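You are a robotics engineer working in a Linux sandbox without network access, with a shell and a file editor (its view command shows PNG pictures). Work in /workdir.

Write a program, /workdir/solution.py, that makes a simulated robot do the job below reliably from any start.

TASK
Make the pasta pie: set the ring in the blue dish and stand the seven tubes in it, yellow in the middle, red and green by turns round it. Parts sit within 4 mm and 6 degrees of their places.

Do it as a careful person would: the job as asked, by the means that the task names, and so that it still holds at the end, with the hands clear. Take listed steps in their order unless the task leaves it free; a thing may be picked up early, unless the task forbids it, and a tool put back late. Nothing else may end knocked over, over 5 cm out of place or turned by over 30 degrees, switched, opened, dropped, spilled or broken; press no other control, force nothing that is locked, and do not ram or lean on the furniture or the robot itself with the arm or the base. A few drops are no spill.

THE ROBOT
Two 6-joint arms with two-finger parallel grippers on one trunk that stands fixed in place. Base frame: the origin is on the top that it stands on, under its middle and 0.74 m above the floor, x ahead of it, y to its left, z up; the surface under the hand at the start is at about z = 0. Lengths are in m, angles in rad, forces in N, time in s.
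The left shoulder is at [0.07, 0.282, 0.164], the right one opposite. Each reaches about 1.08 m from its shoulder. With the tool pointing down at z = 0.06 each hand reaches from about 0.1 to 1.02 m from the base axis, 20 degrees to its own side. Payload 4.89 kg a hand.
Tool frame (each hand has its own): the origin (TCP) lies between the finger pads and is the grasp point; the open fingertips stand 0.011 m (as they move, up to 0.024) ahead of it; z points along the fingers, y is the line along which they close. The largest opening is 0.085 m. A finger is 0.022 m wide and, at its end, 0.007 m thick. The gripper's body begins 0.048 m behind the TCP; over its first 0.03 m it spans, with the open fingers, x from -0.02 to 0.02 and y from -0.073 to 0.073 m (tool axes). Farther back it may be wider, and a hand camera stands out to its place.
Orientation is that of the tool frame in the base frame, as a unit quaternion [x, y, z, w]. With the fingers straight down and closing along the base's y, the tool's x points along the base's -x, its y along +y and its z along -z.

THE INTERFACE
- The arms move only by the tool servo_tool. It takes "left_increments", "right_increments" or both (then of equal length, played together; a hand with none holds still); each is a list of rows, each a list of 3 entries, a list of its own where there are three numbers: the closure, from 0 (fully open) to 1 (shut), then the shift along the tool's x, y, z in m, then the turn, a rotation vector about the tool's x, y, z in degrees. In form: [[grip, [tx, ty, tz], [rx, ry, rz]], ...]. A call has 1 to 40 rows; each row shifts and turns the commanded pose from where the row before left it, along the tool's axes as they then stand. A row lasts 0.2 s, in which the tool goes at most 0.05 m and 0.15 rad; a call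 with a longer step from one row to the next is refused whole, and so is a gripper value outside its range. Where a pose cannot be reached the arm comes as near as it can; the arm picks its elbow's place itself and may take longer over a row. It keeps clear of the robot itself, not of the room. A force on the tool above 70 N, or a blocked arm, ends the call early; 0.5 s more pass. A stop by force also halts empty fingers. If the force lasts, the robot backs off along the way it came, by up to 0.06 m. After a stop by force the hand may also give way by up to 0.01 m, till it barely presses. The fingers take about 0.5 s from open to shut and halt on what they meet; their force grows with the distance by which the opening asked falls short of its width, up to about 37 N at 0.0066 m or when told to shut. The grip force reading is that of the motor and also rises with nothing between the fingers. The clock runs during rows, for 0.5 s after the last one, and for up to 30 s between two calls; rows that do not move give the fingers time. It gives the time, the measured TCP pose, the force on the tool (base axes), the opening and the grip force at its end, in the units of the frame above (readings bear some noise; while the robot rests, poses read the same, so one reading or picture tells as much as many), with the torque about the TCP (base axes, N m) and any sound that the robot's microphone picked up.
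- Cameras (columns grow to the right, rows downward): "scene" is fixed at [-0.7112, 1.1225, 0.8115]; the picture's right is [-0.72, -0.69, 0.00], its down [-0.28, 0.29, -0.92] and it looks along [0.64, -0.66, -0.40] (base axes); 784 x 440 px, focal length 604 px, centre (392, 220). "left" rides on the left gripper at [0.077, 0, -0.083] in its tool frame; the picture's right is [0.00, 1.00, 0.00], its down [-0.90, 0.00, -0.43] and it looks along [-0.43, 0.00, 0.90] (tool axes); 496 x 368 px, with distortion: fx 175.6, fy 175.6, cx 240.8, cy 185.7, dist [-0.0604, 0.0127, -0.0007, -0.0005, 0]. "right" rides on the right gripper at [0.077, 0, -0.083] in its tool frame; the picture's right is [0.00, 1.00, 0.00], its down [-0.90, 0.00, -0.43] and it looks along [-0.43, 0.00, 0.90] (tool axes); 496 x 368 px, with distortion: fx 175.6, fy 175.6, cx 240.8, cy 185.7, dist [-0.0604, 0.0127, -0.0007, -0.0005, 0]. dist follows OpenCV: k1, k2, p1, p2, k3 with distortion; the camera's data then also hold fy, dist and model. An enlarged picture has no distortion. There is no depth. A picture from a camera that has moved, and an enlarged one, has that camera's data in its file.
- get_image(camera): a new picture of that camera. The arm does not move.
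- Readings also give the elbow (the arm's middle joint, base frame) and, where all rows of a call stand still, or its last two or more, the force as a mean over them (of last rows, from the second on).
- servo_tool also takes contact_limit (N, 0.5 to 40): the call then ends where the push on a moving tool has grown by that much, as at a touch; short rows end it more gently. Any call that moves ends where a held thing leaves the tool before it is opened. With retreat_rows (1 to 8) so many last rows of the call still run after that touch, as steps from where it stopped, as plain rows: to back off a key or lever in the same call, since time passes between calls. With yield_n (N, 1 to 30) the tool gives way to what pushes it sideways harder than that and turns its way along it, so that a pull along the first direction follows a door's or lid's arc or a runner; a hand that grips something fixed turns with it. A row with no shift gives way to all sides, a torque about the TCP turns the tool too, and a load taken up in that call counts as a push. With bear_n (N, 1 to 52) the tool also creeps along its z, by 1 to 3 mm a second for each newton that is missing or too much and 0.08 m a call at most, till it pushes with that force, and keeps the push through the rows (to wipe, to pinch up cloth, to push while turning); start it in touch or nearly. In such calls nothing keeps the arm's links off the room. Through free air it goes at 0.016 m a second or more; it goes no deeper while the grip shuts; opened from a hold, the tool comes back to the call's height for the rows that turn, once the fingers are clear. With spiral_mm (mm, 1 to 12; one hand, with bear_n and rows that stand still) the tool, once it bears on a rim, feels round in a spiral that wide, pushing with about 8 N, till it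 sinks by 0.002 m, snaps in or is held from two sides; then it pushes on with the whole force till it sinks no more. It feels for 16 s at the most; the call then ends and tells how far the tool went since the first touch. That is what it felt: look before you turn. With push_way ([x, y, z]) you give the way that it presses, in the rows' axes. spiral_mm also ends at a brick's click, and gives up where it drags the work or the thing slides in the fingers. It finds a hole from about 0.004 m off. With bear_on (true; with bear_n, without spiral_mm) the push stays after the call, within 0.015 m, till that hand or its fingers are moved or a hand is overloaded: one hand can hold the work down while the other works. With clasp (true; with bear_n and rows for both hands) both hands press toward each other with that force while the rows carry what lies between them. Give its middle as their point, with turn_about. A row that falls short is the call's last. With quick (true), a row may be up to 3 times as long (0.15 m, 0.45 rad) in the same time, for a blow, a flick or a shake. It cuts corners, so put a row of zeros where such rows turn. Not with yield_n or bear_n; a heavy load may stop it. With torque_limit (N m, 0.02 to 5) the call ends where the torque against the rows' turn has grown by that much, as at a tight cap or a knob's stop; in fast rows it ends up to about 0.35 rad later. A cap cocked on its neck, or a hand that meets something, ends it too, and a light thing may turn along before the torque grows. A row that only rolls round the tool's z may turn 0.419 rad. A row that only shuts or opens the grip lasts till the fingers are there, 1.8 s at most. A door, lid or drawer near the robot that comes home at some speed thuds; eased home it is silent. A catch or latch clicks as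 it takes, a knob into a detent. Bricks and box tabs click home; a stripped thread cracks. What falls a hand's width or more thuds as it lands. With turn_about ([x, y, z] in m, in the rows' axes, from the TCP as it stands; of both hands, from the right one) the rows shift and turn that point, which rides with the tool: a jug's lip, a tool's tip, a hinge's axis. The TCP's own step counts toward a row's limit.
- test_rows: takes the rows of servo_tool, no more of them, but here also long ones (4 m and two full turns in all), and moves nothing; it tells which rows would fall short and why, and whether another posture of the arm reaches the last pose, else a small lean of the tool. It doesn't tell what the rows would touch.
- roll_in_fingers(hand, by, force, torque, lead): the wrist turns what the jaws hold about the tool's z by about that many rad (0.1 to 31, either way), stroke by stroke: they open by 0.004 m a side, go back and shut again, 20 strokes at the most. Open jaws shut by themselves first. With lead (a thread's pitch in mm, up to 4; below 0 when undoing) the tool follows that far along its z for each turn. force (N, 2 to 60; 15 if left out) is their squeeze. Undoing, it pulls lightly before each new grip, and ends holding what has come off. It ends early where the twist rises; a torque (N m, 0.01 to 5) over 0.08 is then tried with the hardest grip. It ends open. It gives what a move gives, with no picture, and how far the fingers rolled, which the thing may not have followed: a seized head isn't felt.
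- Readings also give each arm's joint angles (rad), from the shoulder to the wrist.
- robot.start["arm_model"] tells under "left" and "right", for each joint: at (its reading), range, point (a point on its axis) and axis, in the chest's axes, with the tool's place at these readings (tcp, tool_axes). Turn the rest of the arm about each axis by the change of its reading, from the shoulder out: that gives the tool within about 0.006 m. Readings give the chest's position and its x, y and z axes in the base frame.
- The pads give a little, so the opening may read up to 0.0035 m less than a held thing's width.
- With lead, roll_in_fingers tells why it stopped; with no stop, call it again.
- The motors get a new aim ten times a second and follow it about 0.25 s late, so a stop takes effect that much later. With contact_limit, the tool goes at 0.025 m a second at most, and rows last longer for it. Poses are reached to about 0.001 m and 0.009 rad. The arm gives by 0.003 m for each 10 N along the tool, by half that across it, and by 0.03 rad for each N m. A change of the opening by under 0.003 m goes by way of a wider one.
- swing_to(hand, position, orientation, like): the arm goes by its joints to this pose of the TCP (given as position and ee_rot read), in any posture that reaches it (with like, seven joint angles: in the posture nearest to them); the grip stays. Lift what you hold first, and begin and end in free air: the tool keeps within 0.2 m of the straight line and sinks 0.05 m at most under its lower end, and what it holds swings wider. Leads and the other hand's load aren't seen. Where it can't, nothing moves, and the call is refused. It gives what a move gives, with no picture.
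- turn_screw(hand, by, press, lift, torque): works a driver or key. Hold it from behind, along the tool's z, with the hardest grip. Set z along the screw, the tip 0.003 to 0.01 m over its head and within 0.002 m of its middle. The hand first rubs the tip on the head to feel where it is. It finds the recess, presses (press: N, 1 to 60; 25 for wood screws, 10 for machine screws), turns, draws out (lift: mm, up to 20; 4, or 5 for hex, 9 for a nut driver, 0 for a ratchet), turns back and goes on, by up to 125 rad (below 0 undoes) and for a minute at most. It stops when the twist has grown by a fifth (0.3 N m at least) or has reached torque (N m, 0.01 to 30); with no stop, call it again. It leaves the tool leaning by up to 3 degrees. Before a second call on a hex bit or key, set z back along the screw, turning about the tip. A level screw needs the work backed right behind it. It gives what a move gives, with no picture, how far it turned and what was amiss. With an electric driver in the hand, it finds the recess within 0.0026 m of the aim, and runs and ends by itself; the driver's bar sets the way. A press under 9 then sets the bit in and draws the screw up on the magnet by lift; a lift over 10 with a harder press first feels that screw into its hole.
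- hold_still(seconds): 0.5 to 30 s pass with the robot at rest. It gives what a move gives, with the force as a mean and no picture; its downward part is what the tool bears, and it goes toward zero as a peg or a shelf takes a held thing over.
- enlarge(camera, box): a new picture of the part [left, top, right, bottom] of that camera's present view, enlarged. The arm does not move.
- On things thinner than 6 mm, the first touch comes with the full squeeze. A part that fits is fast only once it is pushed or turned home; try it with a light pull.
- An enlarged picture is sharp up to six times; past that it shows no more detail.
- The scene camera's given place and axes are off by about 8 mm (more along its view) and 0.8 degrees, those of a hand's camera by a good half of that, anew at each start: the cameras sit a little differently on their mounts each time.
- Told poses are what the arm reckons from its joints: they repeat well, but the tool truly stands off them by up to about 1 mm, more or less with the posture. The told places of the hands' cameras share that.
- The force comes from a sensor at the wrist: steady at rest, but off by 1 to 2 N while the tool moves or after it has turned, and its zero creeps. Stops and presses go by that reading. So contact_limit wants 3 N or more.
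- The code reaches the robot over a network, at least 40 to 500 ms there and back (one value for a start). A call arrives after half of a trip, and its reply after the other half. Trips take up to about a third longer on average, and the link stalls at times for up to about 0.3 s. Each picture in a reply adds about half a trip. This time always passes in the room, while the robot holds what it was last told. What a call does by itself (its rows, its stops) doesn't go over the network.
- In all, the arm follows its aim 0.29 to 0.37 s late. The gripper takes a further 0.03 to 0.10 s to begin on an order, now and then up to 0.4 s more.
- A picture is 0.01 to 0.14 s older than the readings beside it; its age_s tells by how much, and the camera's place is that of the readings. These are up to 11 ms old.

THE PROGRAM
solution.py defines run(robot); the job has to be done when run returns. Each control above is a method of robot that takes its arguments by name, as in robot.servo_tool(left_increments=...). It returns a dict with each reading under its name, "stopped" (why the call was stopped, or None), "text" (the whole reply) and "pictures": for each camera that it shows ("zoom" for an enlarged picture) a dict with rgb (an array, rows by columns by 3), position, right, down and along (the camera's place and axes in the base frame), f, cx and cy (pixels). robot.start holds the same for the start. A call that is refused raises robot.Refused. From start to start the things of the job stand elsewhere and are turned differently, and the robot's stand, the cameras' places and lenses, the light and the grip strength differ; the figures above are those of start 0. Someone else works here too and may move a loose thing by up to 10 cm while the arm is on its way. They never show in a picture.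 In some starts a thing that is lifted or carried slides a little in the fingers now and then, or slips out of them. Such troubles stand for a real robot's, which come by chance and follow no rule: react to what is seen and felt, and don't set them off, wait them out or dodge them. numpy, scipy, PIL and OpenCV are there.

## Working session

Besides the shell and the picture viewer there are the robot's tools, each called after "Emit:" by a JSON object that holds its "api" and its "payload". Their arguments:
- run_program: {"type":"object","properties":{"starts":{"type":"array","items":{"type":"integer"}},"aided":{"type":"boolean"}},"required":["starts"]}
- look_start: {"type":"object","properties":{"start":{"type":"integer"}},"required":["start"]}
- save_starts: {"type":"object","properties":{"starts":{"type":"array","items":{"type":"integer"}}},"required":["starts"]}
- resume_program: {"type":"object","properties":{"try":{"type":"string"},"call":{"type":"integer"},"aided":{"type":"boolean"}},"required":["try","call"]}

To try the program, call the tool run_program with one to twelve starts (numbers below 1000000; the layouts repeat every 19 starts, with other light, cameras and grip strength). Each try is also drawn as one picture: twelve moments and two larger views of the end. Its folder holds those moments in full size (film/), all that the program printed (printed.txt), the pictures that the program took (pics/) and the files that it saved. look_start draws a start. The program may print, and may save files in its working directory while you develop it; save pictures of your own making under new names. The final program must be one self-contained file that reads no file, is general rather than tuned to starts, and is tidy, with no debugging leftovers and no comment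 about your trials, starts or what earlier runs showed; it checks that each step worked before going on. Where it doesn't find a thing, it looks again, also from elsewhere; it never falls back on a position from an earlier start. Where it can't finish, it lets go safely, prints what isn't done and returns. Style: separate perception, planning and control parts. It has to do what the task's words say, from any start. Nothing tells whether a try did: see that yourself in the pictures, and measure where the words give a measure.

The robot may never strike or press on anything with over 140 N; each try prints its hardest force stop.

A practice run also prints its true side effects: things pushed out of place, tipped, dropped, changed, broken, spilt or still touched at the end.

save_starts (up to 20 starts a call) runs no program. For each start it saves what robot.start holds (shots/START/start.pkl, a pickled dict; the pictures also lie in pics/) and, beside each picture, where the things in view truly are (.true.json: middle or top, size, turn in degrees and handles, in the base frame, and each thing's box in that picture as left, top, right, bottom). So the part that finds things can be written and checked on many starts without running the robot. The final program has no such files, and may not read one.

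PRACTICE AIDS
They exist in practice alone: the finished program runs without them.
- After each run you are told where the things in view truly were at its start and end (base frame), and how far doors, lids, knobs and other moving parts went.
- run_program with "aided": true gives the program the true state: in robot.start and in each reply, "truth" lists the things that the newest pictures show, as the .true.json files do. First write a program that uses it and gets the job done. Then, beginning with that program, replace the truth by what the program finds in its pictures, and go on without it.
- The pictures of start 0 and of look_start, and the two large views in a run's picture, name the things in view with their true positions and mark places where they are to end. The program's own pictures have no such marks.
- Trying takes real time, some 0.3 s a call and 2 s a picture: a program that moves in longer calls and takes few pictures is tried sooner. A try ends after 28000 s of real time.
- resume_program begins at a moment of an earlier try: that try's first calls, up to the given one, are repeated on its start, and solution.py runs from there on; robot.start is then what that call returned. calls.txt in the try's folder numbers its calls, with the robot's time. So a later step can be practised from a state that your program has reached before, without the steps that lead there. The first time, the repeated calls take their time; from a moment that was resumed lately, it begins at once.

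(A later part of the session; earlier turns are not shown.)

```bash
cd /workdir/dev; sed -n 1,420p p1_perception.py
```

```text
# =============================================================================
# Perception
# =============================================================================

def ramp(values, low, high):
    return np.clip((values - low) / (high - low), 0.0, 1.0)


def mean_seen(values, axis=-1, least=1):
    """Mean that leaves out what was not seen, and falls off where under `least` values were."""
    return np.nansum(values, axis) / np.maximum(np.sum(~np.isnan(values), axis), least)


def colour_layers(rgb):
    """Per-pixel features: memberships of the colours, and channels for finding edges."""
    image = cv2.GaussianBlur(rgb.astype(np.float32), (0, 0), 0.8)
    red, _, blue = np.moveaxis(image, -1, 0)
    hue, saturation, value = np.moveaxis(cv2.cvtColor(image / 255, cv2.COLOR_RGB2HSV), -1, 0)
    hue = (hue + 60) % 360 - 60
    lit = ramp(value, 0.05, 0.1)

    def band(low, high):
        return ramp(hue, low - 2, low + 2) * ramp(hue, high + 2, high - 2) * lit

    return {"red": band(-4, 21) * ramp(saturation - 0.013 * np.maximum(hue, 5), 0.3, 0.39),
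            "yellow": band(32, 59) * ramp(saturation + 0.011 * np.minimum(hue, 48), 0.85, 0.92),
            "green": band(61, 140) * ramp(saturation, 0.18, 0.26),
            "blue": band(200, 250) * ramp(saturation, 0.25, 0.4),
            "wood": band(4, 34) * ramp(saturation, 0.1, 0.2),
            "pale": ramp(saturation, 0.28, 0.18) * ramp(value, 0.25, 0.4),
            "hue": hue, "saturation": saturation.copy(),
            "log red": np.log(red + 8), "log blue": np.log(blue + 8),
            "whiteness": image.min(-1) - image.max(-1) / 2, "blue over red": blue - red}


class View:
    """A picture free of distortion. What it does not show reads as NaN."""

    def __init__(self, picture, mount):
        self.told_position = np.asarray(picture["position"], float)
        self.told_axes = np.array([picture["right"], picture["down"], picture["along"]], float)
        self.focal = picture["f"]
        self.middle = np.array([picture["cx"], picture["cy"]]) - 0.5
        self.layers = colour_layers(picture["rgb"])
        self.set_mount(mount)

    def set_mount(self, mount):
        """Apply how the camera sits off its told place: a shift and a turn in its own axes."""
        self.position = self.told_position + mount[:3] @ self.told_axes
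        self.axes = turn(mount[3:]).T @ self.told_axes

    def project(self, points):
        local = (points - self.position) @ self.axes.T
        return local[..., :2] / np.maximum(local[..., 2:], 1e-3) * self.focal + self.middle

    def on_plane(self, pixels, origin, normal=UP):
        """Where the rays of these pixels meet a plane."""
        rays = ((pixels - self.middle) / self.focal) @ self.axes[:2] + self.axes[2]
        return self.position + rays * ((origin - self.position) @ normal / (rays @ normal))[..., None]

    def pixel_size(self, point):
        return (point - self.position) @ self.axes[2] / self.focal

    def sample(self, layer, points):
        pixels = self.project(points)
        return map_coordinates(self.layers[layer], [pixels[..., 1], pixels[..., 0]], order=1, cval=np.nan)

    def without(self, solids, layers=None):
        """A copy in which the convex hulls of these sets of points count as not seen."""
        hidden = np.zeros(self.layers["red"].shape, np.uint8)
        for points in solids:
            if np.max((points - self.position) @ self.axes[2]) > 0.02:
                cv2.fillConvexPoly(hidden, cv2.convexHull(np.round(self.project(points)).astype(np.int32)), 1)
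        view = copy.copy(self)
        view.layers = {name: np.where(hidden, np.float32(np.nan), layer) if name in (layers or self.layers) else layer
                       for name, layer in self.layers.items()}
        return view

    def blobs(self, layer, height, least_area):
        """(area, middle) of each patch of a colour, taken to lie at this height."""
        _, _, stats, middles = cv2.connectedComponentsWithStats((self.layers[layer] > 0.5).astype(np.uint8))
        points = self.on_plane(middles[1:], UP * height)
        sizes = self.pixel_size(points)
        areas = stats[1:, cv2.CC_STAT_AREA] * sizes ** 2
        return [(area, point) for area, point, size in zip(areas, points, sizes) if area > least_area and size > 0]


def best_of(score, trials):
    values = np.concatenate([score(part) for part in np.array_split(trials, len(trials) // 2000 + 1)])
    return trials[np.argmax(values)], float(values.max())


def climb(score, start, spread, rounds=6):
    """Maximise a score over rows of parameters, by ever narrower clouds of trials."""
    clouds = np.random.default_rng(0).uniform(-1, 1, (rounds, 30 * np.count_nonzero(spread), len(start)))
    clouds[:, 0] = 0
    best, value = np.asarray(start, float), 0.0
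    for k, cloud in enumerate(clouds):
        best, value = best_of(score, best + cloud * spread * 0.08 ** (k / (rounds - 1)))
    return best, value


def laid_out(trials, points):
    """Points of a thing on the table, for each row of (x, y, yaw)."""
    points = np.asarray(points)
    ahead, aside = heading(trials[:, 2])[:, None], heading(trials[:, 2] + np.pi / 2)[:, None]
    return (trials * [1, 1, 0])[:, None] + points[:, :1] * ahead + points[:, 1:2] * aside + points[:, 2:] * UP


# --- Circles: the rims of the dish and of the ring, and the tubes' fillings ---

def circle_edge(view, layer, centre, axis, radius, reach, least_step):
    """Pixels near a circle where a layer falls most steeply on the way out."""
    size = view.pixel_size(centre)
    if size <= 0:
        return np.zeros((0, 2))
    spokes = heading(round_about(120)) @ tipped(axis).T
    reach = max(reach, 2.5 * size)
    radii = radius + np.arange(-reach, reach, size / 2)
    profile = view.sample(layer, centre + spokes[:, None] * radii[:, None])
    fall = np.nan_to_num(-2 * gaussian_filter1d(profile, 1.5, axis=1, order=1, mode="nearest"))
    peak = np.clip(fall.argmax(1), 1, len(radii) - 2)
    before, at, after = (fall[np.arange(len(peak)), peak + k] for k in (-1, 0, 1))
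    finer = np.clip(0.5 * (before - after) / np.minimum(before - 2 * at + after, -1e-9), -1, 1)
    good = (at > least_step) & (at >= np.maximum(before, after)) & ~np.isnan(profile).any(1)
    return view.project(centre + spokes * (radii[peak] + finer * size / 2)[:, None])[good]


def off_circle(view, pixels, centre, radius, normal=UP):
    return np.linalg.norm(view.on_plane(pixels, centre, normal) - centre, axis=-1) - radius


def robust_fit(misfit, start, scale):
    return least_squares(lambda x: misfit(x) / scale, start, loss="cauchy", x_scale=1e-3, max_nfev=40).x


def fit_dish(views, guess, calibrate=False):
    """Fit the rim of the dish. Returns its foot, the camera's mount and the share of the rim that fits.

    With `calibrate`, the views come from one camera in several poses and its mount is fitted too.
    """
    def off_rim(x):
        for view in views if calibrate else ():
            view.set_mount(x[2:])
        return [off_circle(view, pixels, np.r_[x[:2], DISH_HEIGHT], DISH_RADIUS) for view, pixels in zip(views, edges)]

    start = np.r_[guess[:2], np.zeros(6 if calibrate else 0)]
    x = start
    for reach in (0.02, 0.008, 0.003, 0.0015) if calibrate else (0.007, 0.003, 0.0015):
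        edges = [circle_edge(view, "blue over red", np.r_[x[:2], DISH_HEIGHT], UP, DISH_RADIUS, reach, 2.5)
                 for view in views]
        x = robust_fit(lambda v: np.concatenate(off_rim(v) + [0.01 * (v - start)]), x, reach / 6)
    shares = [np.sum(np.abs(off) < 0.0005) / 120 for off in off_rim(x)]
    return np.r_[x[:2], 0.0], x[2:], min(shares)


def fit_filling(views, guess, tilt_axis=None, level_known=False):
    """Fit the filling of a standing tube. Returns its top, its axis and the share of the edge that fits."""
    def unpack(x):
        top = np.r_[x[:2], guess[2]] if level_known else x[:3]
        return top, UP if tilt_axis is None else turn(x[3] * tilt_axis) @ UP

    def off_edge(x):
        """The filling lies below the pasta's lip, which hides its near side."""
        top, axis = unpack(x)
        return np.concatenate([np.maximum(*(off_circle(view, pixels, top - axis * depth, FILLING_RADIUS, axis)
                                            for depth in (LIP_DEPTH, FILLING_DEPTH))) for view, pixels in zip(views, edges)])

    start = np.r_[guess, 0.0]
    x = start
    for reach in (0.005, 0.003, 0.002, 0.0015):
        edges = [circle_edge(view, "whiteness", *unpack(x), FILLING_RADIUS - reach / 3, reach, 1) for view in views]
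        x = robust_fit(lambda v: np.r_[off_edge(v), 1e4 * reach ** 2 * (v - start)[:3], reach * v[3]], x, reach / 3)
    return *unpack(x), np.sum(np.abs(off_edge(x)) < 0.0006) / (120 * len(views))


def rim_colour(views, top):
    """The colour of the pasta round a filling, or None."""
    rim = top + heading(round_about(36)) * (TUBE_RADIUS + FILLING_RADIUS) / 2
    hue, saturation = (np.nanmedian([view.sample(layer, rim) for view in views]) for layer in ("hue", "saturation"))
    if saturation < 0.2 or not -10 < hue < 150:
        return None
    return "red" if hue < 33 else "yellow" if hue < 66 else "green"


def white_discs(view, near, reach, height):
    """Places at this height round which the view turns from white to coloured at a filling's radius."""
    offsets, spokes = np.arange(-reach, reach, 0.0015), heading(round_about(16))
    spots = lattice(near[0] + offsets, near[1] + offsets, [height])
    inner, outer = (view.sample("whiteness", spots[:, None] + spokes * radius) for radius in (0.0105, 0.014))
    scores = np.nan_to_num(ramp((inner - outer) / (np.abs(inner) + 10), 0.1, 0.5)).mean(1)
    while scores.max() > 0.7:
        spot = spots[np.argmax(scores)]
        scores[level_gap(spots, spot) < 0.015] = 0
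        yield spot


def find_standing(views, scene, near, reach):
    """The standing tubes that close views show near a point, placed exactly by their fillings."""
    tubes = []
    for view in views:
        for spot in white_discs(view, near, reach + 0.005, TUBE_LENGTH + 0.006):
            if any(level_gap(spot, tube.centre) < 0.018 for tube in tubes):
                continue
            top, _, share = fit_filling([view], spot)
            colour = rim_colour([view], top) if share > 0.7 else None
            if colour is None or level_gap(top, near) > reach:
                continue
            floors = np.array([DISH_FLOOR] if in_the_dish(scene, top) else [0.0, 2 * BOARD_HALF[2]])
            drop = min(top[2] - TUBE_LENGTH - floors, key=abs)
            if abs(drop) < 0.003:
                top = fit_filling(views, view.on_plane(view.project(top), top - UP * drop), level_known=True)[0]
            tubes.append(Tube(colour, top - UP * TUBE_LENGTH / 2))
    return tubes


def ring_edge(view, top, axis, reach):
    """Pixels near a circle where a thin grey band, the ring's rim, runs along it."""
    spokes = heading(round_about(120)) @ tipped(axis).T
    radii = RING_RADIUS + np.arange(-reach, reach, 0.00015)

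    def shade(offset):
        points = top + spokes[:, None] * (radii + offset * RING_WALL)[:, None]
        red, blue = view.sample("log red", points), view.sample("log blue", points)
        return np.array([(blue + red) / 2, 3 * (blue - red)])

    inside, inner, outer, outside = map(shade, (-0.7, -0.3, 0.3, 0.7))
    sides = np.sqrt([np.hypot(*(inner - inside)), np.hypot(*(outer - outside))])
    coloured = np.abs(inner[1] - outer[1]) + np.maximum(np.abs(inner[1] + outer[1]) - 1.5, 0)
    band = np.nan_to_num((sides.min(0) + sides.mean(0)) / 2 - 0.4 * coloured)
    return view.project(top + spokes * radii[band.argmax(1)][:, None])[band.max(1) > 0.4]


def fit_ring(views, guess, reach, flat=False):
    """The ring, from close views of its rim near this guess of its top; None if it is not there.

    With `flat`, it is taken to lie level at the height of the guess.
    """
    def unpack(x):
        return (np.r_[x[:2], guess[2]], UP) if flat else (x[:3], unit(np.r_[x[3:], RING_RADIUS]))

    def off_rim(x):
        top, axis = unpack(x)
        return np.concatenate([off_circle(view, pixels, top, RING_RADIUS, axis) for view, pixels in zip(views, edges)])

    start = np.r_[guess, 0.0, 0.0]
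    x = start
    for span, hold in ((reach, 0.5), (reach / 2, 0.25), (0.003, 0.08), (0.002, 0.02), (0.0015, 0.02)):
        edges = [ring_edge(view, *unpack(x), span) for view in views]
        x = robust_fit(lambda v: np.r_[off_rim(v), np.repeat(hold * (v - start)[2:], 16)], x, span / 4)
    if np.sum(np.abs(off_rim(x)) < 0.0007) < max(0.6 * len(off_rim(x)), 35 * len(views)):
        return None
    top, axis = unpack(x)
    axes = tipped(axis) @ turn(UP * clasp_bearing(views, make_pose(top, tipped(axis))))
    return Ring(make_pose(top - axis * RING_HEIGHT, axes))


def fit_resting_ring(views, guess, reach, floor):
    """Like fit_ring, for a ring that most likely lies flat on a floor of this height."""
    ring = fit_ring(views, guess, reach)
    if ring and abs(ring.pose[2, 3] - floor) < 0.003 and ring.axis[2] > np.cos(3.5 * DEG):
        return fit_ring(views, np.r_[ring.top[:2], floor + RING_HEIGHT], 0.003, flat=True) or ring
    return ring


def clasp_bearing(views, rim):
    """Where the bright top of the clasp stands out from a rim of this pose."""
    def outline(inset):
        x, y = CLASP_HALF[:2] - inset
        edge = np.vstack([lattice([-0.002, 0.001, 0.004], [-y, y], [0]), lattice([x], [-0.007, 0, 0.007], [0])])
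        return place(rim, laid_out(lattice([0], [0], bearings), edge + [CLASP_REACH, 0.0, 0.0]))

    def brightness(inset):
        return np.hstack([view.sample("log red", outline(inset)) + view.sample("log blue", outline(inset))
                          for view in views])

    bearings = round_about(720)
    rises = [brightness(inset) - brightness(-inset) for inset in (0.0007, 0.002)]
    return bearings[np.argmax(sum(mean_seen(np.sign(rise) * np.sqrt(np.abs(rise)), least=6) for rise in rises))]


# --- Things on the table ------------------------------------------------------

def find_table(views):
    """The middle of the table, from where its wood ends on the left, on the right and far ahead."""
    def wood(xs, ys):
        points = lattice(xs, ys, [0.0]).reshape(len(xs), len(ys), 3)
        return np.array([view.sample("wood", points) for view in views]) - 0.35

    ys, middles = np.arange(-0.8, 0.8, 0.005), np.arange(-0.15, 0.15, 0.005)
    across = mean_seen(wood(np.arange(0.2, 0.55, 0.02), ys), axis=(0, 1))
    y = middles[np.argmax((np.abs(ys - middles[:, None]) < TABLE_HALF[1]) @ across)]
    xs = np.arange(0.6, 0.85, 0.005)
    ahead = mean_seen(wood(xs, y + np.r_[-0.55:-0.35:0.02, 0.35:0.55:0.02]), axis=(0, 2))
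    return np.array([xs[np.argmax(np.cumsum(ahead))] - TABLE_HALF[0], y, 0.0])


def bright_outline(views, inside, outside):
    """A score for how much brighter than its surround a flat thing is, all along its edge."""
    def score(trials):
        inner, outer = laid_out(trials, inside), laid_out(trials, outside)
        steps_up = [np.clip(2 * (view.sample("log blue", inner) - view.sample("log blue", outer)), -1, 1)
                    for view in views]
        return mean_seen(np.array(steps_up), axis=0).mean(-1)
    return score


def leaflet_point(across, along):
    """A point of the sheet, from the middle of its foot; x runs to the back."""
    across, along = np.broadcast_arrays(across, along)
    return np.stack([along * np.sin(LEAFLET_LEAN), across, along * np.cos(LEAFLET_LEAN)], -1)


def find_leaflet(views):
    def outline(inset):
        half, along = LEAFLET_WIDTH / 2, np.linspace(0.02, 0.14, 4)
        return np.vstack([leaflet_point(np.linspace(0.01 - half, half - 0.01, 16), inset),
                          leaflet_point(half - inset, along), leaflet_point(inset - half, along)])

    trials = lattice(np.arange(0.25, 0.72, 0.015), np.arange(-0.3, 0.31, 0.025), np.arange(-28, 29, 4) * DEG)
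    rough, _ = best_of(bright_outline(views, outline(0.012), outline(-0.025)), trials)
    (x, y, yaw), value = climb(bright_outline(views, outline(0.005), outline(-0.008)), rough, [0.02, 0.03, 4 * DEG], 8)
    return make_pose([x, y, 0.0], turn(yaw * UP)) if value > 0.45 else None


def clear_of_leaflet(points, leaflet, margin):
    if leaflet is None:
        return np.ones(np.shape(points)[:-1], bool)
    local = within(leaflet, points * [1, 1, 0])
    return (local[..., 0] < -margin) | (np.abs(local[..., 1]) > LEAFLET_WIDTH / 2 + margin)


def without_leaflet(views, leaflet):
    if leaflet is None:
        return views
    sheet = leaflet_point(np.array([-0.5, 0.5, 0.5, -0.5]) * LEAFLET_WIDTH, np.array([0.01, 0.01, 0.3, 0.3]))
    return [view.without([place(leaflet, sheet)]) for view in views]


def table_points(scene, step, margin):
    """A grid over the table, clear of the leaflet and of the robot's feet."""
    points = scene.table + lattice(*(np.arange(margin - half, half - margin, step) for half in TABLE_HALF), [0.0])
    feet = np.array([[0.0, 0.0], [0.06, 0.42], [0.06, -0.42]])
    free = level_gap(points[:, None], feet).min(1) > 0.04 + margin
    return points[free & clear_of_leaflet(points, scene.leaflet, margin)]


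def find_dish(views, scene):
    spokes = heading(round_about(24))
    rim, beyond = spokes * (DISH_RADIUS - 0.004) + UP * DISH_HEIGHT, spokes * (DISH_RADIUS + 0.008) + UP * DISH_HEIGHT

    def score(trials):
        return mean_seen(np.hstack([view.sample("blue", laid_out(trials, rim))
                                    - view.sample("blue", laid_out(trials, beyond)) for view in views]), least=24)

    rough, _ = best_of(score, table_points(scene, 0.008, 0.04))
    foot, value = climb(score, rough, [0.008, 0.008, 0.0])
    return foot if value > 0.3 else None


def find_boards(views, scene):
    def outline(inset):
        (x, y), shares = BOARD_HALF[:2] - inset, np.linspace(-0.75, 0.75, 4)
        top = [2 * BOARD_HALF[2]]
        return np.vstack([lattice([-x, x], shares * BOARD_HALF[1], top), lattice(shares * BOARD_HALF[0], [-y, y], top)])

    spots = table_points(scene, 0.012, 0.04)
    patches = spots[:, None] + lattice([-0.03, 0, 0.03], [-0.03, 0, 0.03], [2 * BOARD_HALF[2]])
    spots = spots[mean_seen(np.hstack([view.sample("pale", patches) for view in views])) > 0.2]
    boards = []
    while len(spots) and len(boards) < 2:
        trials = np.vstack([spots + UP * yaw for yaw in np.arange(0, 90, 10) * DEG])
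        rough, _ = best_of(bright_outline(views, outline(0.012), outline(-0.012)), trials)
        fine = bright_outline(views, outline(0.003), outline(-0.003))
        (x, y, yaw), value = max((climb(fine, rough + UP * quarter, [0.015, 0.015, 12 * DEG], 8)
                                  for quarter in (0, np.pi / 2)), key=lambda fit: fit[1])
        if value < 0.5:
            break
        boards.append(make_pose([x, y, BOARD_HALF[2]], turn(yaw * UP)))
        spots = spots[level_gap(spots, [x, y]) > 0.11]
    return boards


def find_ring(views, scene):
    """Rough pose of the ring outside the dish, from its dark wall; its clasp is left open."""
    spokes = heading(round_about(24))
    wall = spokes * RING_RADIUS + UP * RING_HEIGHT / 2

    def score(trials):
        points, darker = laid_out(trials, wall), []
        for view in views:
            sight = view.position - points
            beside = spokes * (0.007 + np.abs((sight * spokes).sum(-1) / sight[..., 2]) * RING_HEIGHT / 2)[..., None]
            around = np.minimum(view.sample("log red", points + beside), view.sample("log red", points - beside))
            darker.append(np.clip(2 * (around - view.sample("log red", points)), -0.5, 1))
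        return mean_seen(np.array(darker), axis=0).mean(-1)

    spots = table_points(scene, 0.007, 0.04)
    rough, _ = best_of(score, spots[level_gap(spots, scene.dish) > 0.03])
    foot, value = climb(score, rough, [0.007, 0.007, 0.0])
    return Ring(make_pose(foot)) if value > 0.2 else None


# --- Tubes --------------------------------------------------------------------

def tube_samples():
    """Sample points of a tube as seen by a camera: its side, rim, filling and surround.

    Their coordinates run toward the camera, across the tube, along it, and along its picture.
    """
    def arc(angles, radius, along, outward=0.0):
        return [(radius * np.cos(a), (radius + outward) * np.sin(a), along, -outward * np.cos(a)) for a in angles]

    half, lengthwise = TUBE_LENGTH / 2, np.linspace(-0.0205, 0.0205, 5)
    front = np.arcsin(np.linspace(-0.84, 0.84, 5))
    side = sum((arc(front, TUBE_RADIUS, along) for along in lengthwise), [])
    rim = arc(round_about(8), (TUBE_RADIUS + FILLING_RADIUS) / 2, half)
    filling = arc(round_about(8), FILLING_RADIUS - 0.003, half)
    surround = (arc(front, TUBE_RADIUS, -half, 0.0025) + arc(front + np.pi, TUBE_RADIUS, half, 0.0025)
                + sum((arc([-np.pi / 2, np.pi / 2], TUBE_RADIUS, along, 0.0025) for along in lengthwise), []))
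```

```bash
cd /workdir/dev; sed -n 420,580p p1_perception.py
```

```text
                + sum((arc([-np.pi / 2, np.pi / 2], TUBE_RADIUS, along, 0.0025) for along in lengthwise), []))
    return [np.array(part) for part in (side, rim, filling, surround)]


TUBE_SAMPLES = tube_samples()


def tube_axes(trials):
    return heading(trials[..., 3]) * np.sin(trials[..., 4:5]) + UP * np.cos(trials[..., 4:5])


def tube_score(views, colour):
    """A score for rows of (x, y, z, bearing, tilt): the overlap of such a tube with its colour."""
    def score(trials):
        centres, axes = trials[:, :3], tube_axes(trials)
        shared, joint = 0.0, 0.25
        for view in views:
            sight = unit(view.position - centres)
            end_on = (sight * axes).sum(-1)
            along = axes * np.where(end_on < 0, -1, 1)[:, None]
            across = unit(np.cross(along, sight))
            frames = np.stack([np.cross(across, along), across, along, np.cross(sight, across)], 1)
            side, rim, filling, surround = (centres[:, None] + part @ frames for part in TUBE_SAMPLES)
            for points, area in ((side, np.sqrt(np.maximum(1 - end_on ** 2, 0))), (rim, 0.14 * np.abs(end_on))):
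                coloured = view.sample(colour, points)
                shared = shared + area * np.nan_to_num(coloured).mean(-1)
                joint = joint + area * (~np.isnan(coloured)).mean(-1)
            wrong = view.sample(colour, filling) + 0.5 * (1 - view.sample("pale", filling)) * np.abs(axes[:, 2:])
            joint = joint + 0.35 * np.abs(end_on) * np.nan_to_num(wrong).mean(-1)
            joint = joint + 0.5 * np.nan_to_num(view.sample(colour, surround)).mean(-1)
        return shared / joint
    return score


def fit_tube(views, colour, near):
    """The tube that best explains a patch of colour, and its score."""
    around = near + lattice([-0.03, 0, 0.03], [-0.03, 0, 0.03], [0])
    views = [view for view in views if not np.isnan(view.sample("pale", around)).all()]
    if not views:
        return None, 0.0
    score, offsets, fits = tube_score(views, colour), np.arange(-0.03, 0.031, 0.006), []
    for floor in (0.0, 2 * BOARD_HALF[2]):
        for height, bearings, tilt in ((TUBE_LENGTH / 2, [0], 0), (TUBE_RADIUS, round_about(6) / 2, np.pi / 2)):
            rough, _ = best_of(score, lattice(near[0] + offsets, near[1] + offsets, [floor + height], bearings, [tilt]))
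            fits.append(climb(score, rough, [0.006, 0.006, 0, tilt / 4, 0], 5))
    best, value = max(fits, key=lambda fit: fit[1])
    return Tube(colour, best[:3], tube_axes(best)), value


def find_tubes(views, scene, wanted, known=()):
    """Tubes outside the dish, other than the known ones, that lie where `wanted` holds; the surest first."""
    sauce = scene.dish + heading(round_about(24)) * DISH_BORE + UP * DISH_FLOOR
    taken = [*scene.in_dish, *known]
    views = [view.without([sauce], ["red"]).without([tube.surface(0.004) for tube in taken], COLOURS) for view in views]
    found = []
    for colour in COLOURS:
        tried = []
        for _ in range(10):
            patches = [(area, point) for view in views for area, point in view.blobs(colour, 0.022, 1.5e-4)
                       if wanted(point) and all(level_gap(point, other) > 0.015 for other in tried)]
            if not patches:
                break
            point = max(patches, key=lambda patch: patch[0])[1]
            tube, value = fit_tube(views, colour, point)
            if value > 0.33 and all(np.linalg.norm(tube.centre - other.centre) > 0.024 for other in taken):
                found.append((value, tube))
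                taken.append(tube)
                views = [view.without([tube.surface(0.003)], COLOURS) for view in views]
            else:
                tried.append(point)
    return [tube for _, tube in sorted(found, key=lambda entry: -entry[0])]


# --- Keeping the scene up to date ---------------------------------------------

def in_the_dish(scene, point):
    return level_gap(point, scene.dish) < DISH_BORE


def read_table(views, scene, tubes):
    """Read the scene, all but the contents of the dish, from wide views. Returns whether everything was found."""
    scene.table = find_table(views)
    scene.leaflet = find_leaflet(views)
    views = without_leaflet(views, scene.leaflet)
    dish = find_dish(views, scene)
    if dish is None:
        return False
    if scene.dish is None or level_gap(dish, scene.dish) > 0.006:
        move_dish(scene, dish)
    if not tubes:
        return True
    scene.boards = find_boards(views, scene)
    if scene.ring is None or level_gap(scene.ring.centre, scene.dish) > 0.02:
        scene.ring = find_ring(views, scene)
    scene.loose = find_tubes(views, scene, lambda point: (np.abs(point - scene.table)[:2] < TABLE_HALF + 0.02).all())
    return scene.ring is not None and len(scene.loose + scene.in_dish) >= len(RECIPE)


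def read_near(views, scene, near, reach=0.075):
    """Read the loose tubes round a point anew from close views. Returns whether all were where they had been."""
    views = without_leaflet(views, scene.leaflet)
    seen = [tube for tube in find_standing(views, scene, near, reach + 0.03) if not in_the_dish(scene, tube.centre)]
    farther = [tube for tube in scene.loose if level_gap(tube.centre, near) > reach]
    seen += find_tubes(views, scene, lambda point: level_gap(point, near) < reach, seen + farther)

    def has_match(tube, others):
        return any(other.colour == tube.colour and level_gap(other.centre, tube.centre) < 0.02 for other in others)

    def in_sight(tube):
        return any(np.isnan(view.sample("pale", tube.surface())).mean() < 0.25 for view in views)

    before = scene.loose
    scene.loose = seen + [tube for tube in before
                          if not has_match(tube, seen) and (tube in farther or not in_sight(tube))]
    return len(before) == len(scene.loose) and all(has_match(tube, before) for tube in seen)


def ring_round(views, scene, tubes):
    """The ring in the dish, where these tubes stand in it and hide a part of it."""
    tops = [tube.top + lattice([0], [0], [-0.014, 0])[:, None] + heading(round_about(12)) * 0.016 for tube in tubes]
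    bare = [view.without([top.reshape(-1, 3) for top in tops]) for view in views]
    return fit_ring(bare, scene.dish + UP * (DISH_FLOOR + RING_HEIGHT), 0.004, flat=True)


def read_pie(views, scene):
    """Read what the dish holds from close views."""
    was_in = scene.ring is not None and in_the_dish(scene, scene.ring.centre)
    scene.in_dish = find_standing(views, scene, scene.dish, DISH_BORE)
    if was_in and scene.in_dish:
        scene.ring = ring_round(views, scene, scene.in_dish) or scene.ring
    elif (ring := fit_resting_ring(views, scene.dish + UP * (DISH_FLOOR + RING_HEIGHT), 0.006, DISH_FLOOR)) or was_in:
        scene.ring = ring


def place_pie(views, scene):
    """Place the known contents of the dish anew, from views in which the hand hides some of them."""
    seen = find_standing(views, scene, scene.dish, DISH_BORE)
    again = {old: new for old in scene.in_dish for new in seen if np.linalg.norm(new.centre - old.centre) < 0.004}
    shifts = [new.centre - old.centre for old, new in again.items()]
    if ring := ring_round(views, scene, scene.in_dish):
        shifts.append(ring.centre - scene.ring.centre)
    if shifts:
        move_dish(scene, scene.dish + np.mean(shifts, axis=0) * [1, 1, 0])


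def move_dish(scene, foot):
    if scene.dish is not None:
        shift = make_pose(foot - scene.dish)
        scene.in_dish = [tube.moved(shift) for tube in scene.in_dish]
        if scene.ring and level_gap(scene.ring.centre, scene.dish) < 0.02:
            scene.ring = Ring(shift @ scene.ring.pose)
    scene.dish = foot


def forget(scene, thing):
    scene.loose, scene.in_dish = ([tube for tube in tubes if tube is not thing] for tubes in (scene.loose, scene.in_dish))
    if thing is scene.ring:
        scene.ring = None
```

```bash
cd /workdir/dev; cat p2_planning.py
```

```text
# =============================================================================
# Planning
# =============================================================================

SAFE_HEIGHT = 0.36  # of the TCP: above the leaflet
HOVER_HEIGHT = 0.135  # of the TCP: what it carries passes over all that stands on the table
TUBE_BITE, RING_BITE = 0.011, 0.017  # how far the fingertips reach below a thing's top
RELEASE_OPENING = 0.0345
NO_LOAD = np.zeros((0, 3))


class Arm:
    """Where an arm's links lie for given poses of its tool, with the elbow up."""

    def __init__(self, model, chest):
        points, axes = np.array(model["point"]) + chest, np.array(model["axis"])
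        self.foot = points[0]
        self.knuckle_length = abs((points[6] - points[5]) @ axes[5])
        wrist = points[5] + axes[5] * ((points[6] - points[5]) @ axes[5])
        self.tool_length = np.linalg.norm(model["tcp"] + chest - wrist)
        self.offset = (wrist - self.foot) @ axes[1]
        self.upper, self.fore = (np.linalg.norm(np.cross(points[b] - points[a], axes[1])) for a, b in ((1, 3), (3, 4)))
        self.most_roll = model["range"][6][1] - 8 * DEG

    def wrist(self, positions, fingers):
        """The wrist's place, the bearing of the arm's plane and the tool's x at no roll (not yet of unit length)."""
        wrist = positions - fingers * self.tool_length
        x, y, _ = (wrist - self.foot).T
        bearing = np.arctan2(y, x) - np.arcsin(np.clip(self.offset / np.hypot(x, y), -1, 1))
        return wrist, bearing, np.cross(heading(bearing + np.pi / 2), fingers)

    def roll(self, poses):
        _, _, unrolled = self.wrist(poses[:, :3, 3], poses[:, :3, 2])
        return np.arctan2(-(unrolled * poses[:, :3, 1]).sum(1), (unrolled * poses[:, :3, 0]).sum(1))

    def links(self, poses):
        """The links as (one end, other end, radius), and how awkward each posture is (inf: out of reach)."""
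        positions, fingers = poses[:, :3, 3], poses[:, :3, 2]
        wrist, bearing, unrolled = self.wrist(positions, fingers)
        ahead, aside = heading(bearing), heading(bearing + np.pi / 2) * self.offset
        knuckle = wrist + unit(unrolled) * self.knuckle_length
        out, up = ((knuckle - self.foot) * ahead).sum(1), (knuckle - self.foot)[:, 2]
        span = np.hypot(out, up)
        rise = np.arctan2(up, out) + np.arccos(
            np.clip((self.upper ** 2 + span ** 2 - self.fore ** 2) / (2 * self.upper * span), -1, 1))
        elbow = self.foot + self.upper * (ahead * np.cos(rise)[:, None] + UP * np.sin(rise)[:, None])
        links = [(self.foot + 0.3 * aside, self.foot + 1.1 * aside, 0.062),
                 (self.foot + aside, elbow + aside, 0.052),
                 (elbow, elbow + 1.1 * aside, 0.062),
                 (elbow, knuckle - aside, 0.045),
                 (knuckle - aside, knuckle, 0.045),
                 (knuckle + unit(unrolled) * 0.015, wrist, 0.045),
                 (wrist - fingers * 0.015, positions - fingers * 0.115, 0.042)]
        bend, roll = np.linalg.norm(unrolled, axis=1), np.abs(self.roll(poses))
        awkward = (ramp(span, 0.4, 0.15) + ramp(span, 0.55, 0.85) + ramp(bend, 0.7, 0.3) + ramp(out, 0.2, 0.0)
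                   + 0.03 * roll ** 2)
        possible = ((span > 0.15) & (span < 0.97 * (self.upper + self.fore)) & (bend > 0.3) & (roll < self.most_roll)
                    & (level_gap(wrist, self.foot) > abs(self.offset) + 0.025) & (np.abs(bearing) < 110 * DEG))
        return links, np.where(possible, awkward, np.inf)

    def sweep(self, start, goal, vias=()):
        """Poses from start to goal past these points, with the wrist rolling evenly within its range."""
        corners = np.array([start[:3, 3], *vias, goal[:3, 3]])
        along = np.r_[0.0, np.cumsum(np.linalg.norm(np.diff(corners, axis=0), axis=1) + 1e-9)]
        first, last = self.roll(np.array([start, goal]))
        swing = abs(last - first) + 1.5 * np.linalg.norm(goal[:3, 2] - start[:3, 2])
        shares = np.linspace(0, 1, int(max(along[-1] / 0.035, swing / 0.1)) + 2)[1:]
        positions = np.stack([np.interp(shares * along[-1], along, column) for column in corners.T], -1)
        fingers = unit(start[:3, 2] + shares[:, None] * (goal[:3, 2] - start[:3, 2]))
        unrolled = unit(self.wrist(positions, fingers)[2])
        return [make_pose(position, np.c_[x, np.cross(z, x), z] @ turn(UP * roll))
                for position, x, z, roll in zip(positions, unrolled, fingers, first + shares * (last - first))]


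@dataclass
class Solid:
    """A box of these half sizes; with a radius, a round wall of this half thickness and half height."""
    pose: np.ndarray
    half: tuple
    radius: float = None

    def distance(self, points):
        local = within(self.pose, points)
        if self.radius is not None:
            local = np.stack([np.hypot(local[..., 0], local[..., 1]) - self.radius, local[..., 2]], -1)
        beyond = np.abs(local) - self.half
        return np.linalg.norm(np.maximum(beyond, 0), axis=-1) + np.minimum(beyond.max(-1), 0)


def rod(a, b, radius):
    a, b = np.asarray(a, float), np.asarray(b, float)
    return Solid(make_pose((a + b) / 2, tipped(unit(b - a))), (radius, np.linalg.norm(b - a) / 2), 0.0)


def low_solids(scene, but=None):
    """The things on the table."""
    solids = [Solid(board, BOARD_HALF) for board in scene.boards]
    solids += [Solid(tube.pose, (TUBE_RADIUS, TUBE_LENGTH / 2), 0.0)
               for tube in scene.loose + scene.in_dish if tube is not but]
    if scene.dish is not None:
        solids += [rod(scene.dish, scene.dish + UP * DISH_FLOOR, DISH_RADIUS),
                   Solid(make_pose(scene.dish), ((DISH_RADIUS - DISH_BORE) / 2, DISH_HEIGHT),
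                         (DISH_RADIUS + DISH_BORE) / 2)]
    if scene.ring not in (None, but):
        pose = scene.ring.pose
        solids += [Solid(pose @ make_pose(UP * RING_HEIGHT / 2), (RING_WALL / 2, RING_HEIGHT / 2), RING_RADIUS),
                   Solid(pose @ make_pose([CLASP_REACH, 0.0, RING_HEIGHT - CLASP_HALF[2]]), CLASP_HALF)]
    return solids


def tall_solids(scene, arms):
    """The robot's mast and feet, the walls at the table's far and right edges, and the leaflet."""
    solids = [rod([0, 0, 0], [0, 0, 0.06], 0.048), rod([0, 0, 0], [0, 0, 1.2], 0.022),
              Solid(make_pose([-0.015, 0.0, 0.08]), (0.078, 0.025, 0.03))]
    solids += [rod(arm.foot * [1, 1, 0], arm.foot + UP * 0.07, 0.07) for arm in arms]
    if scene.table is not None:
        solids += [Solid(make_pose(scene.table + [TABLE_HALF[0] + 1.02, 0.0, 0.0]), (1, 3, 3)),
                   Solid(make_pose(scene.table - [0.0, TABLE_HALF[1] + 1, 0.0]), (3, 1, 3))]
    if scene.leaflet is not None:
        ridge = leaflet_point(0.0, LEAFLET_LENGTH + 0.01)
        for foot in (np.zeros(3), np.array([LEAFLET_DEPTH, 0.0, 0.0])):
            solids.append(Solid(scene.leaflet @ make_pose((foot + ridge) / 2, tipped(unit(ridge - foot))),
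                                (0.005, LEAFLET_WIDTH / 2 + 0.008, np.linalg.norm(ridge - foot) / 2)))
    return solids


def hand_cloud(opening):
    """Points all over the gripper, and the margin that each is to keep."""
    def filled(box, step):
        return lattice(*(np.linspace(low, high, int((high - low) / step) + 2) for low, high in box))

    boxes, tip = hand_boxes(opening), fingertip(opening)
    points = np.vstack([filled(box, 0.018) for box in boxes]
                       + [filled((x, y, (tip, tip)), 0.004) for x, y, z in boxes if z[1] == tip])
    points = np.unique(points, axis=0)
    return points, np.interp(points[:, 2], [-0.05, -0.01], [0.005, 0.0])


def beads(links, count=7):
    """Spheres along links: their middles (pose by sphere) and their radii."""
    shares = np.linspace(0, 1, count)[:, None]
    middles = np.concatenate([a[:, None] + shares * (b - a)[:, None] for a, b, _ in links], axis=1)
    return middles, np.repeat([radius for _, _, radius in links], count)


def rest_pose(scene, arm, spot):
    """Where an idle arm waits so as to leave room above the dish and above this spot."""
    side = np.sign(arm.foot[1])
    places = [scene.table[:2] + [0.3, 0.57 if side > 0 else -0.33], [0.5, 0.3 * side], [0.5, 0.2 * side]]
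    poses = np.array([make_pose([*xy, SAFE_HEIGHT], pointing_down()) for xy in places])
    middles, radii = beads(arm.links(poses)[0])
    room = [np.hypot(level_gap(middles, point), np.maximum(middles[..., 2] - 0.42, 0)) - radii
            for point in (spot, scene.dish)]
    return poses[np.argmax(np.minimum(np.min(room, axis=(0, 2)), 0.13))]


def hover_over(pose):
    return shifted(pose, UP * max(HOVER_HEIGHT - pose[2, 3], 0.05))


@dataclass
class Visit:
    """A pose of the tool among the things on the table, reached straight from above."""
    pose: np.ndarray
    opening: float
    cost: float = 0.0
    rest_pitch: float = 0.0  # of a grasp: the tool's pitch when the thing is set down
    width: float = 2 * TUBE_RADIUS  # of a grasp: what the fingers are to find
    route: list = None  # to the pose above it


class Planner:
    """Finds clear ways for one arm, while the other one keeps its pose."""

    def __init__(self, scene, arm, other_arm, other_pose, but=None):
        self.scene, self.arm = scene, arm
        self.low, self.tall = low_solids(scene, but), tall_solids(scene, [arm, other_arm])
        for (a,), (b,), radius in other_arm.links(other_pose[None])[0]:
            beyond = unit(b - a) * radius * 0.8
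            self.tall.append(rod(a - beyond, b + beyond, radius))
        self.tall.append(rod(place(other_pose, UP * -0.12), place(other_pose, UP * 0.02), 0.095))

    def clearance(self, poses, opening, load=NO_LOAD):
        """For each pose, the least gap that the arm, the hand and its load keep (-inf: out of reach)."""
        poses = np.asarray(poses)
        gaps = np.full(len(poses), -np.inf)
        possible = np.isfinite(self.arm.links(poses)[1])
        poses = poses[possible]
        links, _ = self.arm.links(poses)
        cloud, margins = hand_cloud(opening)
        hand = np.vstack([cloud, load]) @ poses[:, :3, :3].transpose(0, 2, 1) + poses[:, None, :3, 3]
        (inner, inner_radii), (outer, outer_radii) = beads(links[:2]), beads(links[2:])
        points, margins = np.hstack([hand, outer]), np.r_[margins, np.zeros(len(load)), outer_radii + 0.012]
        distances = np.min([points[..., 2]] + [solid.distance(points) for solid in self.tall], axis=0)
        low = points[..., 2] - margins < 0.11
        distances[low] = np.min([distances[low]] + [solid.distance(points[low]) for solid in self.low], axis=0)
        wrist, wrist_radii = beads(links[4:] + [(links[-1][1], poses[:, :3, 3], 0.04)], 4)
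        own = np.linalg.norm(inner[:, :, None] - wrist[:, None], axis=-1) - inner_radii[:, None] - wrist_radii
        gaps[possible] = np.minimum((distances - margins).min(1, initial=1), own.min((1, 2), initial=1) - 0.01)
        return gaps

    def route(self, start, goal, opening, load=NO_LOAD):
        """Poses that lead through free air from start to goal, or None."""
        a, b = start[:3, 3], goal[:3, 3]
        level, high = max(a[2], b[2]), max(a[2], b[2], 0.36)
        detours = ([], [[*a[:2], level], [*b[:2], level]], [[0.3, (a[1] + b[1]) / 4, level]],
                   [[0.3, a[1] / 2, level], [0.3, b[1] / 2, min(a[2], b[2])]], [[*a[:2], high], [*b[:2], high]],
                   [[0.3, a[1] / 2, a[2]], [0.3, b[1] / 2, b[2]]])
        least = min(0.003, *self.clearance([start, goal], opening, load)) - 0.002
        for vias in detours:
            poses = self.arm.sweep(start, goal, vias)
            if self.clearance(poses, opening, load).min() >= max(least, -0.02):
                return poses
        return None

    def visits(self, start, wishes, load=NO_LOAD):
        """Those of the wished visits that can be made from the start, best first, with their routes."""
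        poses, openings = np.array([wish.pose for wish in wishes]), np.array([wish.opening for wish in wishes])
        gaps = np.zeros(len(wishes))
        for opening in set(openings):
            gaps[openings == opening] = self.clearance(poses[openings == opening], opening)
        costs = np.interp(gaps, [-0.002, 0.001, 0.004, 0.015], [8, 2, 0.3, 0]) + [wish.cost for wish in wishes]
        costs += self.arm.links(poses.reshape(-1, 4, 4))[1]
        for k in np.argsort(costs):
            if gaps[k] < -0.002:
                continue
            hover = hover_over(poses[k])
            descent = self.clearance(steps(poses[k], hover, 0.008, 1), openings[k])
            if descent.min() < min(gaps[k], 0.003) - 0.001 or self.clearance([hover], FULL_OPENING, load)[0] < 0:
                continue
            route = self.route(start, hover, openings[k] if len(load) else FULL_OPENING, load)
            if route:
                yield replace(wishes[k], cost=costs[k], route=route)

    def set_downs(self, start, load, pitch):
        """Visits that set the load down on a free spot of the table, where it can be taken from above."""
        spots = table_points(self.scene, 0.035, 0.06)
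        room = np.min([solid.distance(spots + UP * 0.005) for solid in self.low + self.tall], axis=0)
        above = np.array([make_pose(spot + UP * 0.06, pointing_down()) for spot in spots])
        reach = np.ptp(load @ pointing_down(0.0, pitch).T, axis=0)[:2].max() / 2
        costs = (level_gap(spots, start[:3, 3]) + level_gap(spots, self.scene.dish) + self.arm.links(above)[1]
                 + 0.5 * ramp(room - reach, 0.06, 0.02) + np.where(room - reach > 0.02, 0, np.inf))
        wishes = []
        for k, yaw in itertools.product(np.argsort(costs)[:min(40, np.isfinite(costs).sum())], round_about(12)):
            axes = pointing_down(yaw, pitch)
            turned = load @ axes.T
            foot = np.r_[turned.mean(0)[:2], turned[:, 2].min()]
            wishes.append(Visit(make_pose(spots[k] - foot, axes), 0.064, costs[k]))
        return self.visits(start, wishes, load)

    def pick_ups(self, start, thing):
        """Visits that grasp a thing, such that it can be set down again in a better way."""
        dead_ends = set()
        for grasp in self.visits(start, ring_grasps(thing) if isinstance(thing, Ring) else tube_grasps(thing)):
            if grasp.rest_pitch in dead_ends:
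                continue
            load = within(grasp.pose, thing.surface())
            if grasp.rest_pitch == 0 or next(self.set_downs(grasp.route[-1], load, grasp.rest_pitch), None):
                yield grasp
            else:
                dead_ends.add(grasp.rest_pitch)


def grasp_at(tip, axes, width):
    """The tool's pose that brings the fingertips to this point, once they have closed."""
    return make_pose(tip - axes[:, 2] * fingertip(width), axes)


def ring_grasps(ring):
    """Grasps of the ring's wall, clear of its clasp; best those that reach the dish with little roll."""
    grasps = []
    for bearing, side, opening in itertools.product(np.arange(45, 316, 15) * DEG, (-1, 1), (0.03, 0.016)):
        yaw = bearing + side * np.pi / 2
        tip = place(ring.pose, heading(bearing) * RING_RADIUS + UP * (RING_HEIGHT - RING_BITE))
        cost = 0.2 * wrapped(CLASP_BEARING + yaw) ** 2 + (opening < 0.03)
        grasps.append(Visit(grasp_at(tip, ring.pose[:3, :3] @ pointing_down(yaw), RING_WALL), opening, cost,
                            width=RING_WALL))
    return grasps


def tube_grasps(tube):
    """Grasps of a tube: from its end at best, else aslant to stand it up, else square on to move it."""
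    grasps = []
    pitches = np.array([0, 20, 35, 45, 55, 65, 90, -20, -35, -45, -55, -65, -90]) * DEG
    for end, spin, pitch in itertools.product((tube, replace(tube, axis=-tube.axis)), round_about(24), pitches):
        axes = end.pose[:3, :3] @ pointing_down(spin, pitch)
        lean, slant = np.arccos(np.clip(-axes[2, 2], -1, 1)), abs(np.sin(pitch))
        if lean > 56 * DEG or abs(axes[2, 1]) > 0.55:
            continue
        cost = lean ** 2 + 2 * abs(axes[2, 1])
        for play, bite, tight in ((0.02, 0.008, 0.0), (0.009, 0.008, 0.5), (0.005, 0.004, 1.5)):
            width = 2 * TUBE_RADIUS
            if slant < 0.99:
                tip = end.top - end.axis * (TUBE_BITE + 0.005 * slant) + axes[:, 2] * bite * slant
                grasps.append(Visit(grasp_at(tip, axes, width), width + play,
                                    cost + tight + 3 * (slant > 0) + 0.6 * pitch ** 2, pitch))
                continue
            for turned, width in ((axes, width), (axes @ turn(UP * np.pi / 2), TUBE_LENGTH)):
                grasps.append(Visit(grasp_at(tube.centre + axes[:, 2] * bite, turned, width), width + play,
                                    cost + tight + 7.5, width=width))
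    return grasps


# --- The pie ------------------------------------------------------------------

def ring_is_seated(scene):
    ring = scene.ring
    return (ring is not None and level_gap(ring.centre, scene.dish) < 0.003 and ring.axis[2] > np.cos(3 * DEG)
            and abs(ring.pose[2, 3] - DISH_FLOOR) < 0.0025)


def ring_is_set(scene):
    leeway = 6 * DEG if scene.in_dish else 3 * DEG
    return ring_is_seated(scene) and abs(wrapped(scene.ring.bearing - CLASP_BEARING)) < leeway


def slots(scene):
    """The colour and the centre of each tube of the pie, midway between those that the dish and the ring give."""
    middle = np.r_[(scene.ring.centre + scene.dish)[:2] / 2, DISH_FLOOR + TUBE_LENGTH / 2]
    clasp = CLASP_BEARING + wrapped(scene.ring.bearing - CLASP_BEARING) / 2
    return [(colour, middle if bearing is None else middle + TUBE_PITCH * heading(clasp + bearing * DEG))
            for colour, bearing in RECIPE]


def fills(tube, slot):
    colour, centre = slot
    return tube.colour == colour and tube.upright and np.linalg.norm(tube.centre - centre) < 0.003


def empty_slots(scene):
    return [number for number, slot in enumerate(slots(scene))
            if not any(fills(tube, slot) for tube in scene.in_dish)]


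def strays(scene):
    """The tubes in the dish that are not in a place of theirs."""
    places = slots(scene) if ring_is_seated(scene) else []
    return [tube for tube in scene.in_dish if not any(fills(tube, slot) for slot in places)]


def undone(scene):
    """What the pie still lacks, in words."""
    if not ring_is_set(scene):
        return ["the ring is not set in the dish"]
    return [f"a {RECIPE[number][0]} tube is not in its place" for number in empty_slots(scene)]


def way_into(scene, centre):
    """Where a tube best enters the ring for the slot with this centre, and where it is to stand."""
    offsets = np.arange(-0.005, 0.00501, 0.0001)
    spots = centre + lattice(offsets, offsets, [0.0])
    room = np.min([RING_RADIUS - RING_WALL / 2 - TUBE_RADIUS - level_gap(spots, scene.ring.centre)]
                  + [level_gap(spots, tube.centre) - 2 * TUBE_RADIUS for tube in scene.in_dish], axis=0)
    off = level_gap(spots, centre)
    entry = spots[np.argmax(np.minimum(room, 0.002) - 0.05 * off)]
    seat = spots[np.argmax(np.minimum(room, 0.0005) - 0.2 * off - (off > 0.0015))]
    return entry, seat


def holding_upright(held, centre, yaw):
    """The tool's pose that holds a tube, given in the tool's frame, upright at this centre."""
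    axes = pointing_down(yaw)
    axes = tipped(axes @ held.axis).T @ axes
    return make_pose(centre - axes @ held.centre, axes)


def insertions(held, seat, yaws):
    """Visits that stand a tube on its seat or, where the fingers have no room, let it slide the last bit."""
    wishes = []
    for yaw in yaws:
        pose = holding_upright(held, seat, yaw)
        lowest = place(pose, hand_cloud(RELEASE_OPENING)[0])[:, 2].min()
        lift = max(DISH_FLOOR + TUBE_LENGTH + 0.0015 - lowest, 0.0)
        wishes += [Visit(pose, RELEASE_OPENING), Visit(shifted(pose, UP * lift), RELEASE_OPENING, 1.5)]
    return wishes
```

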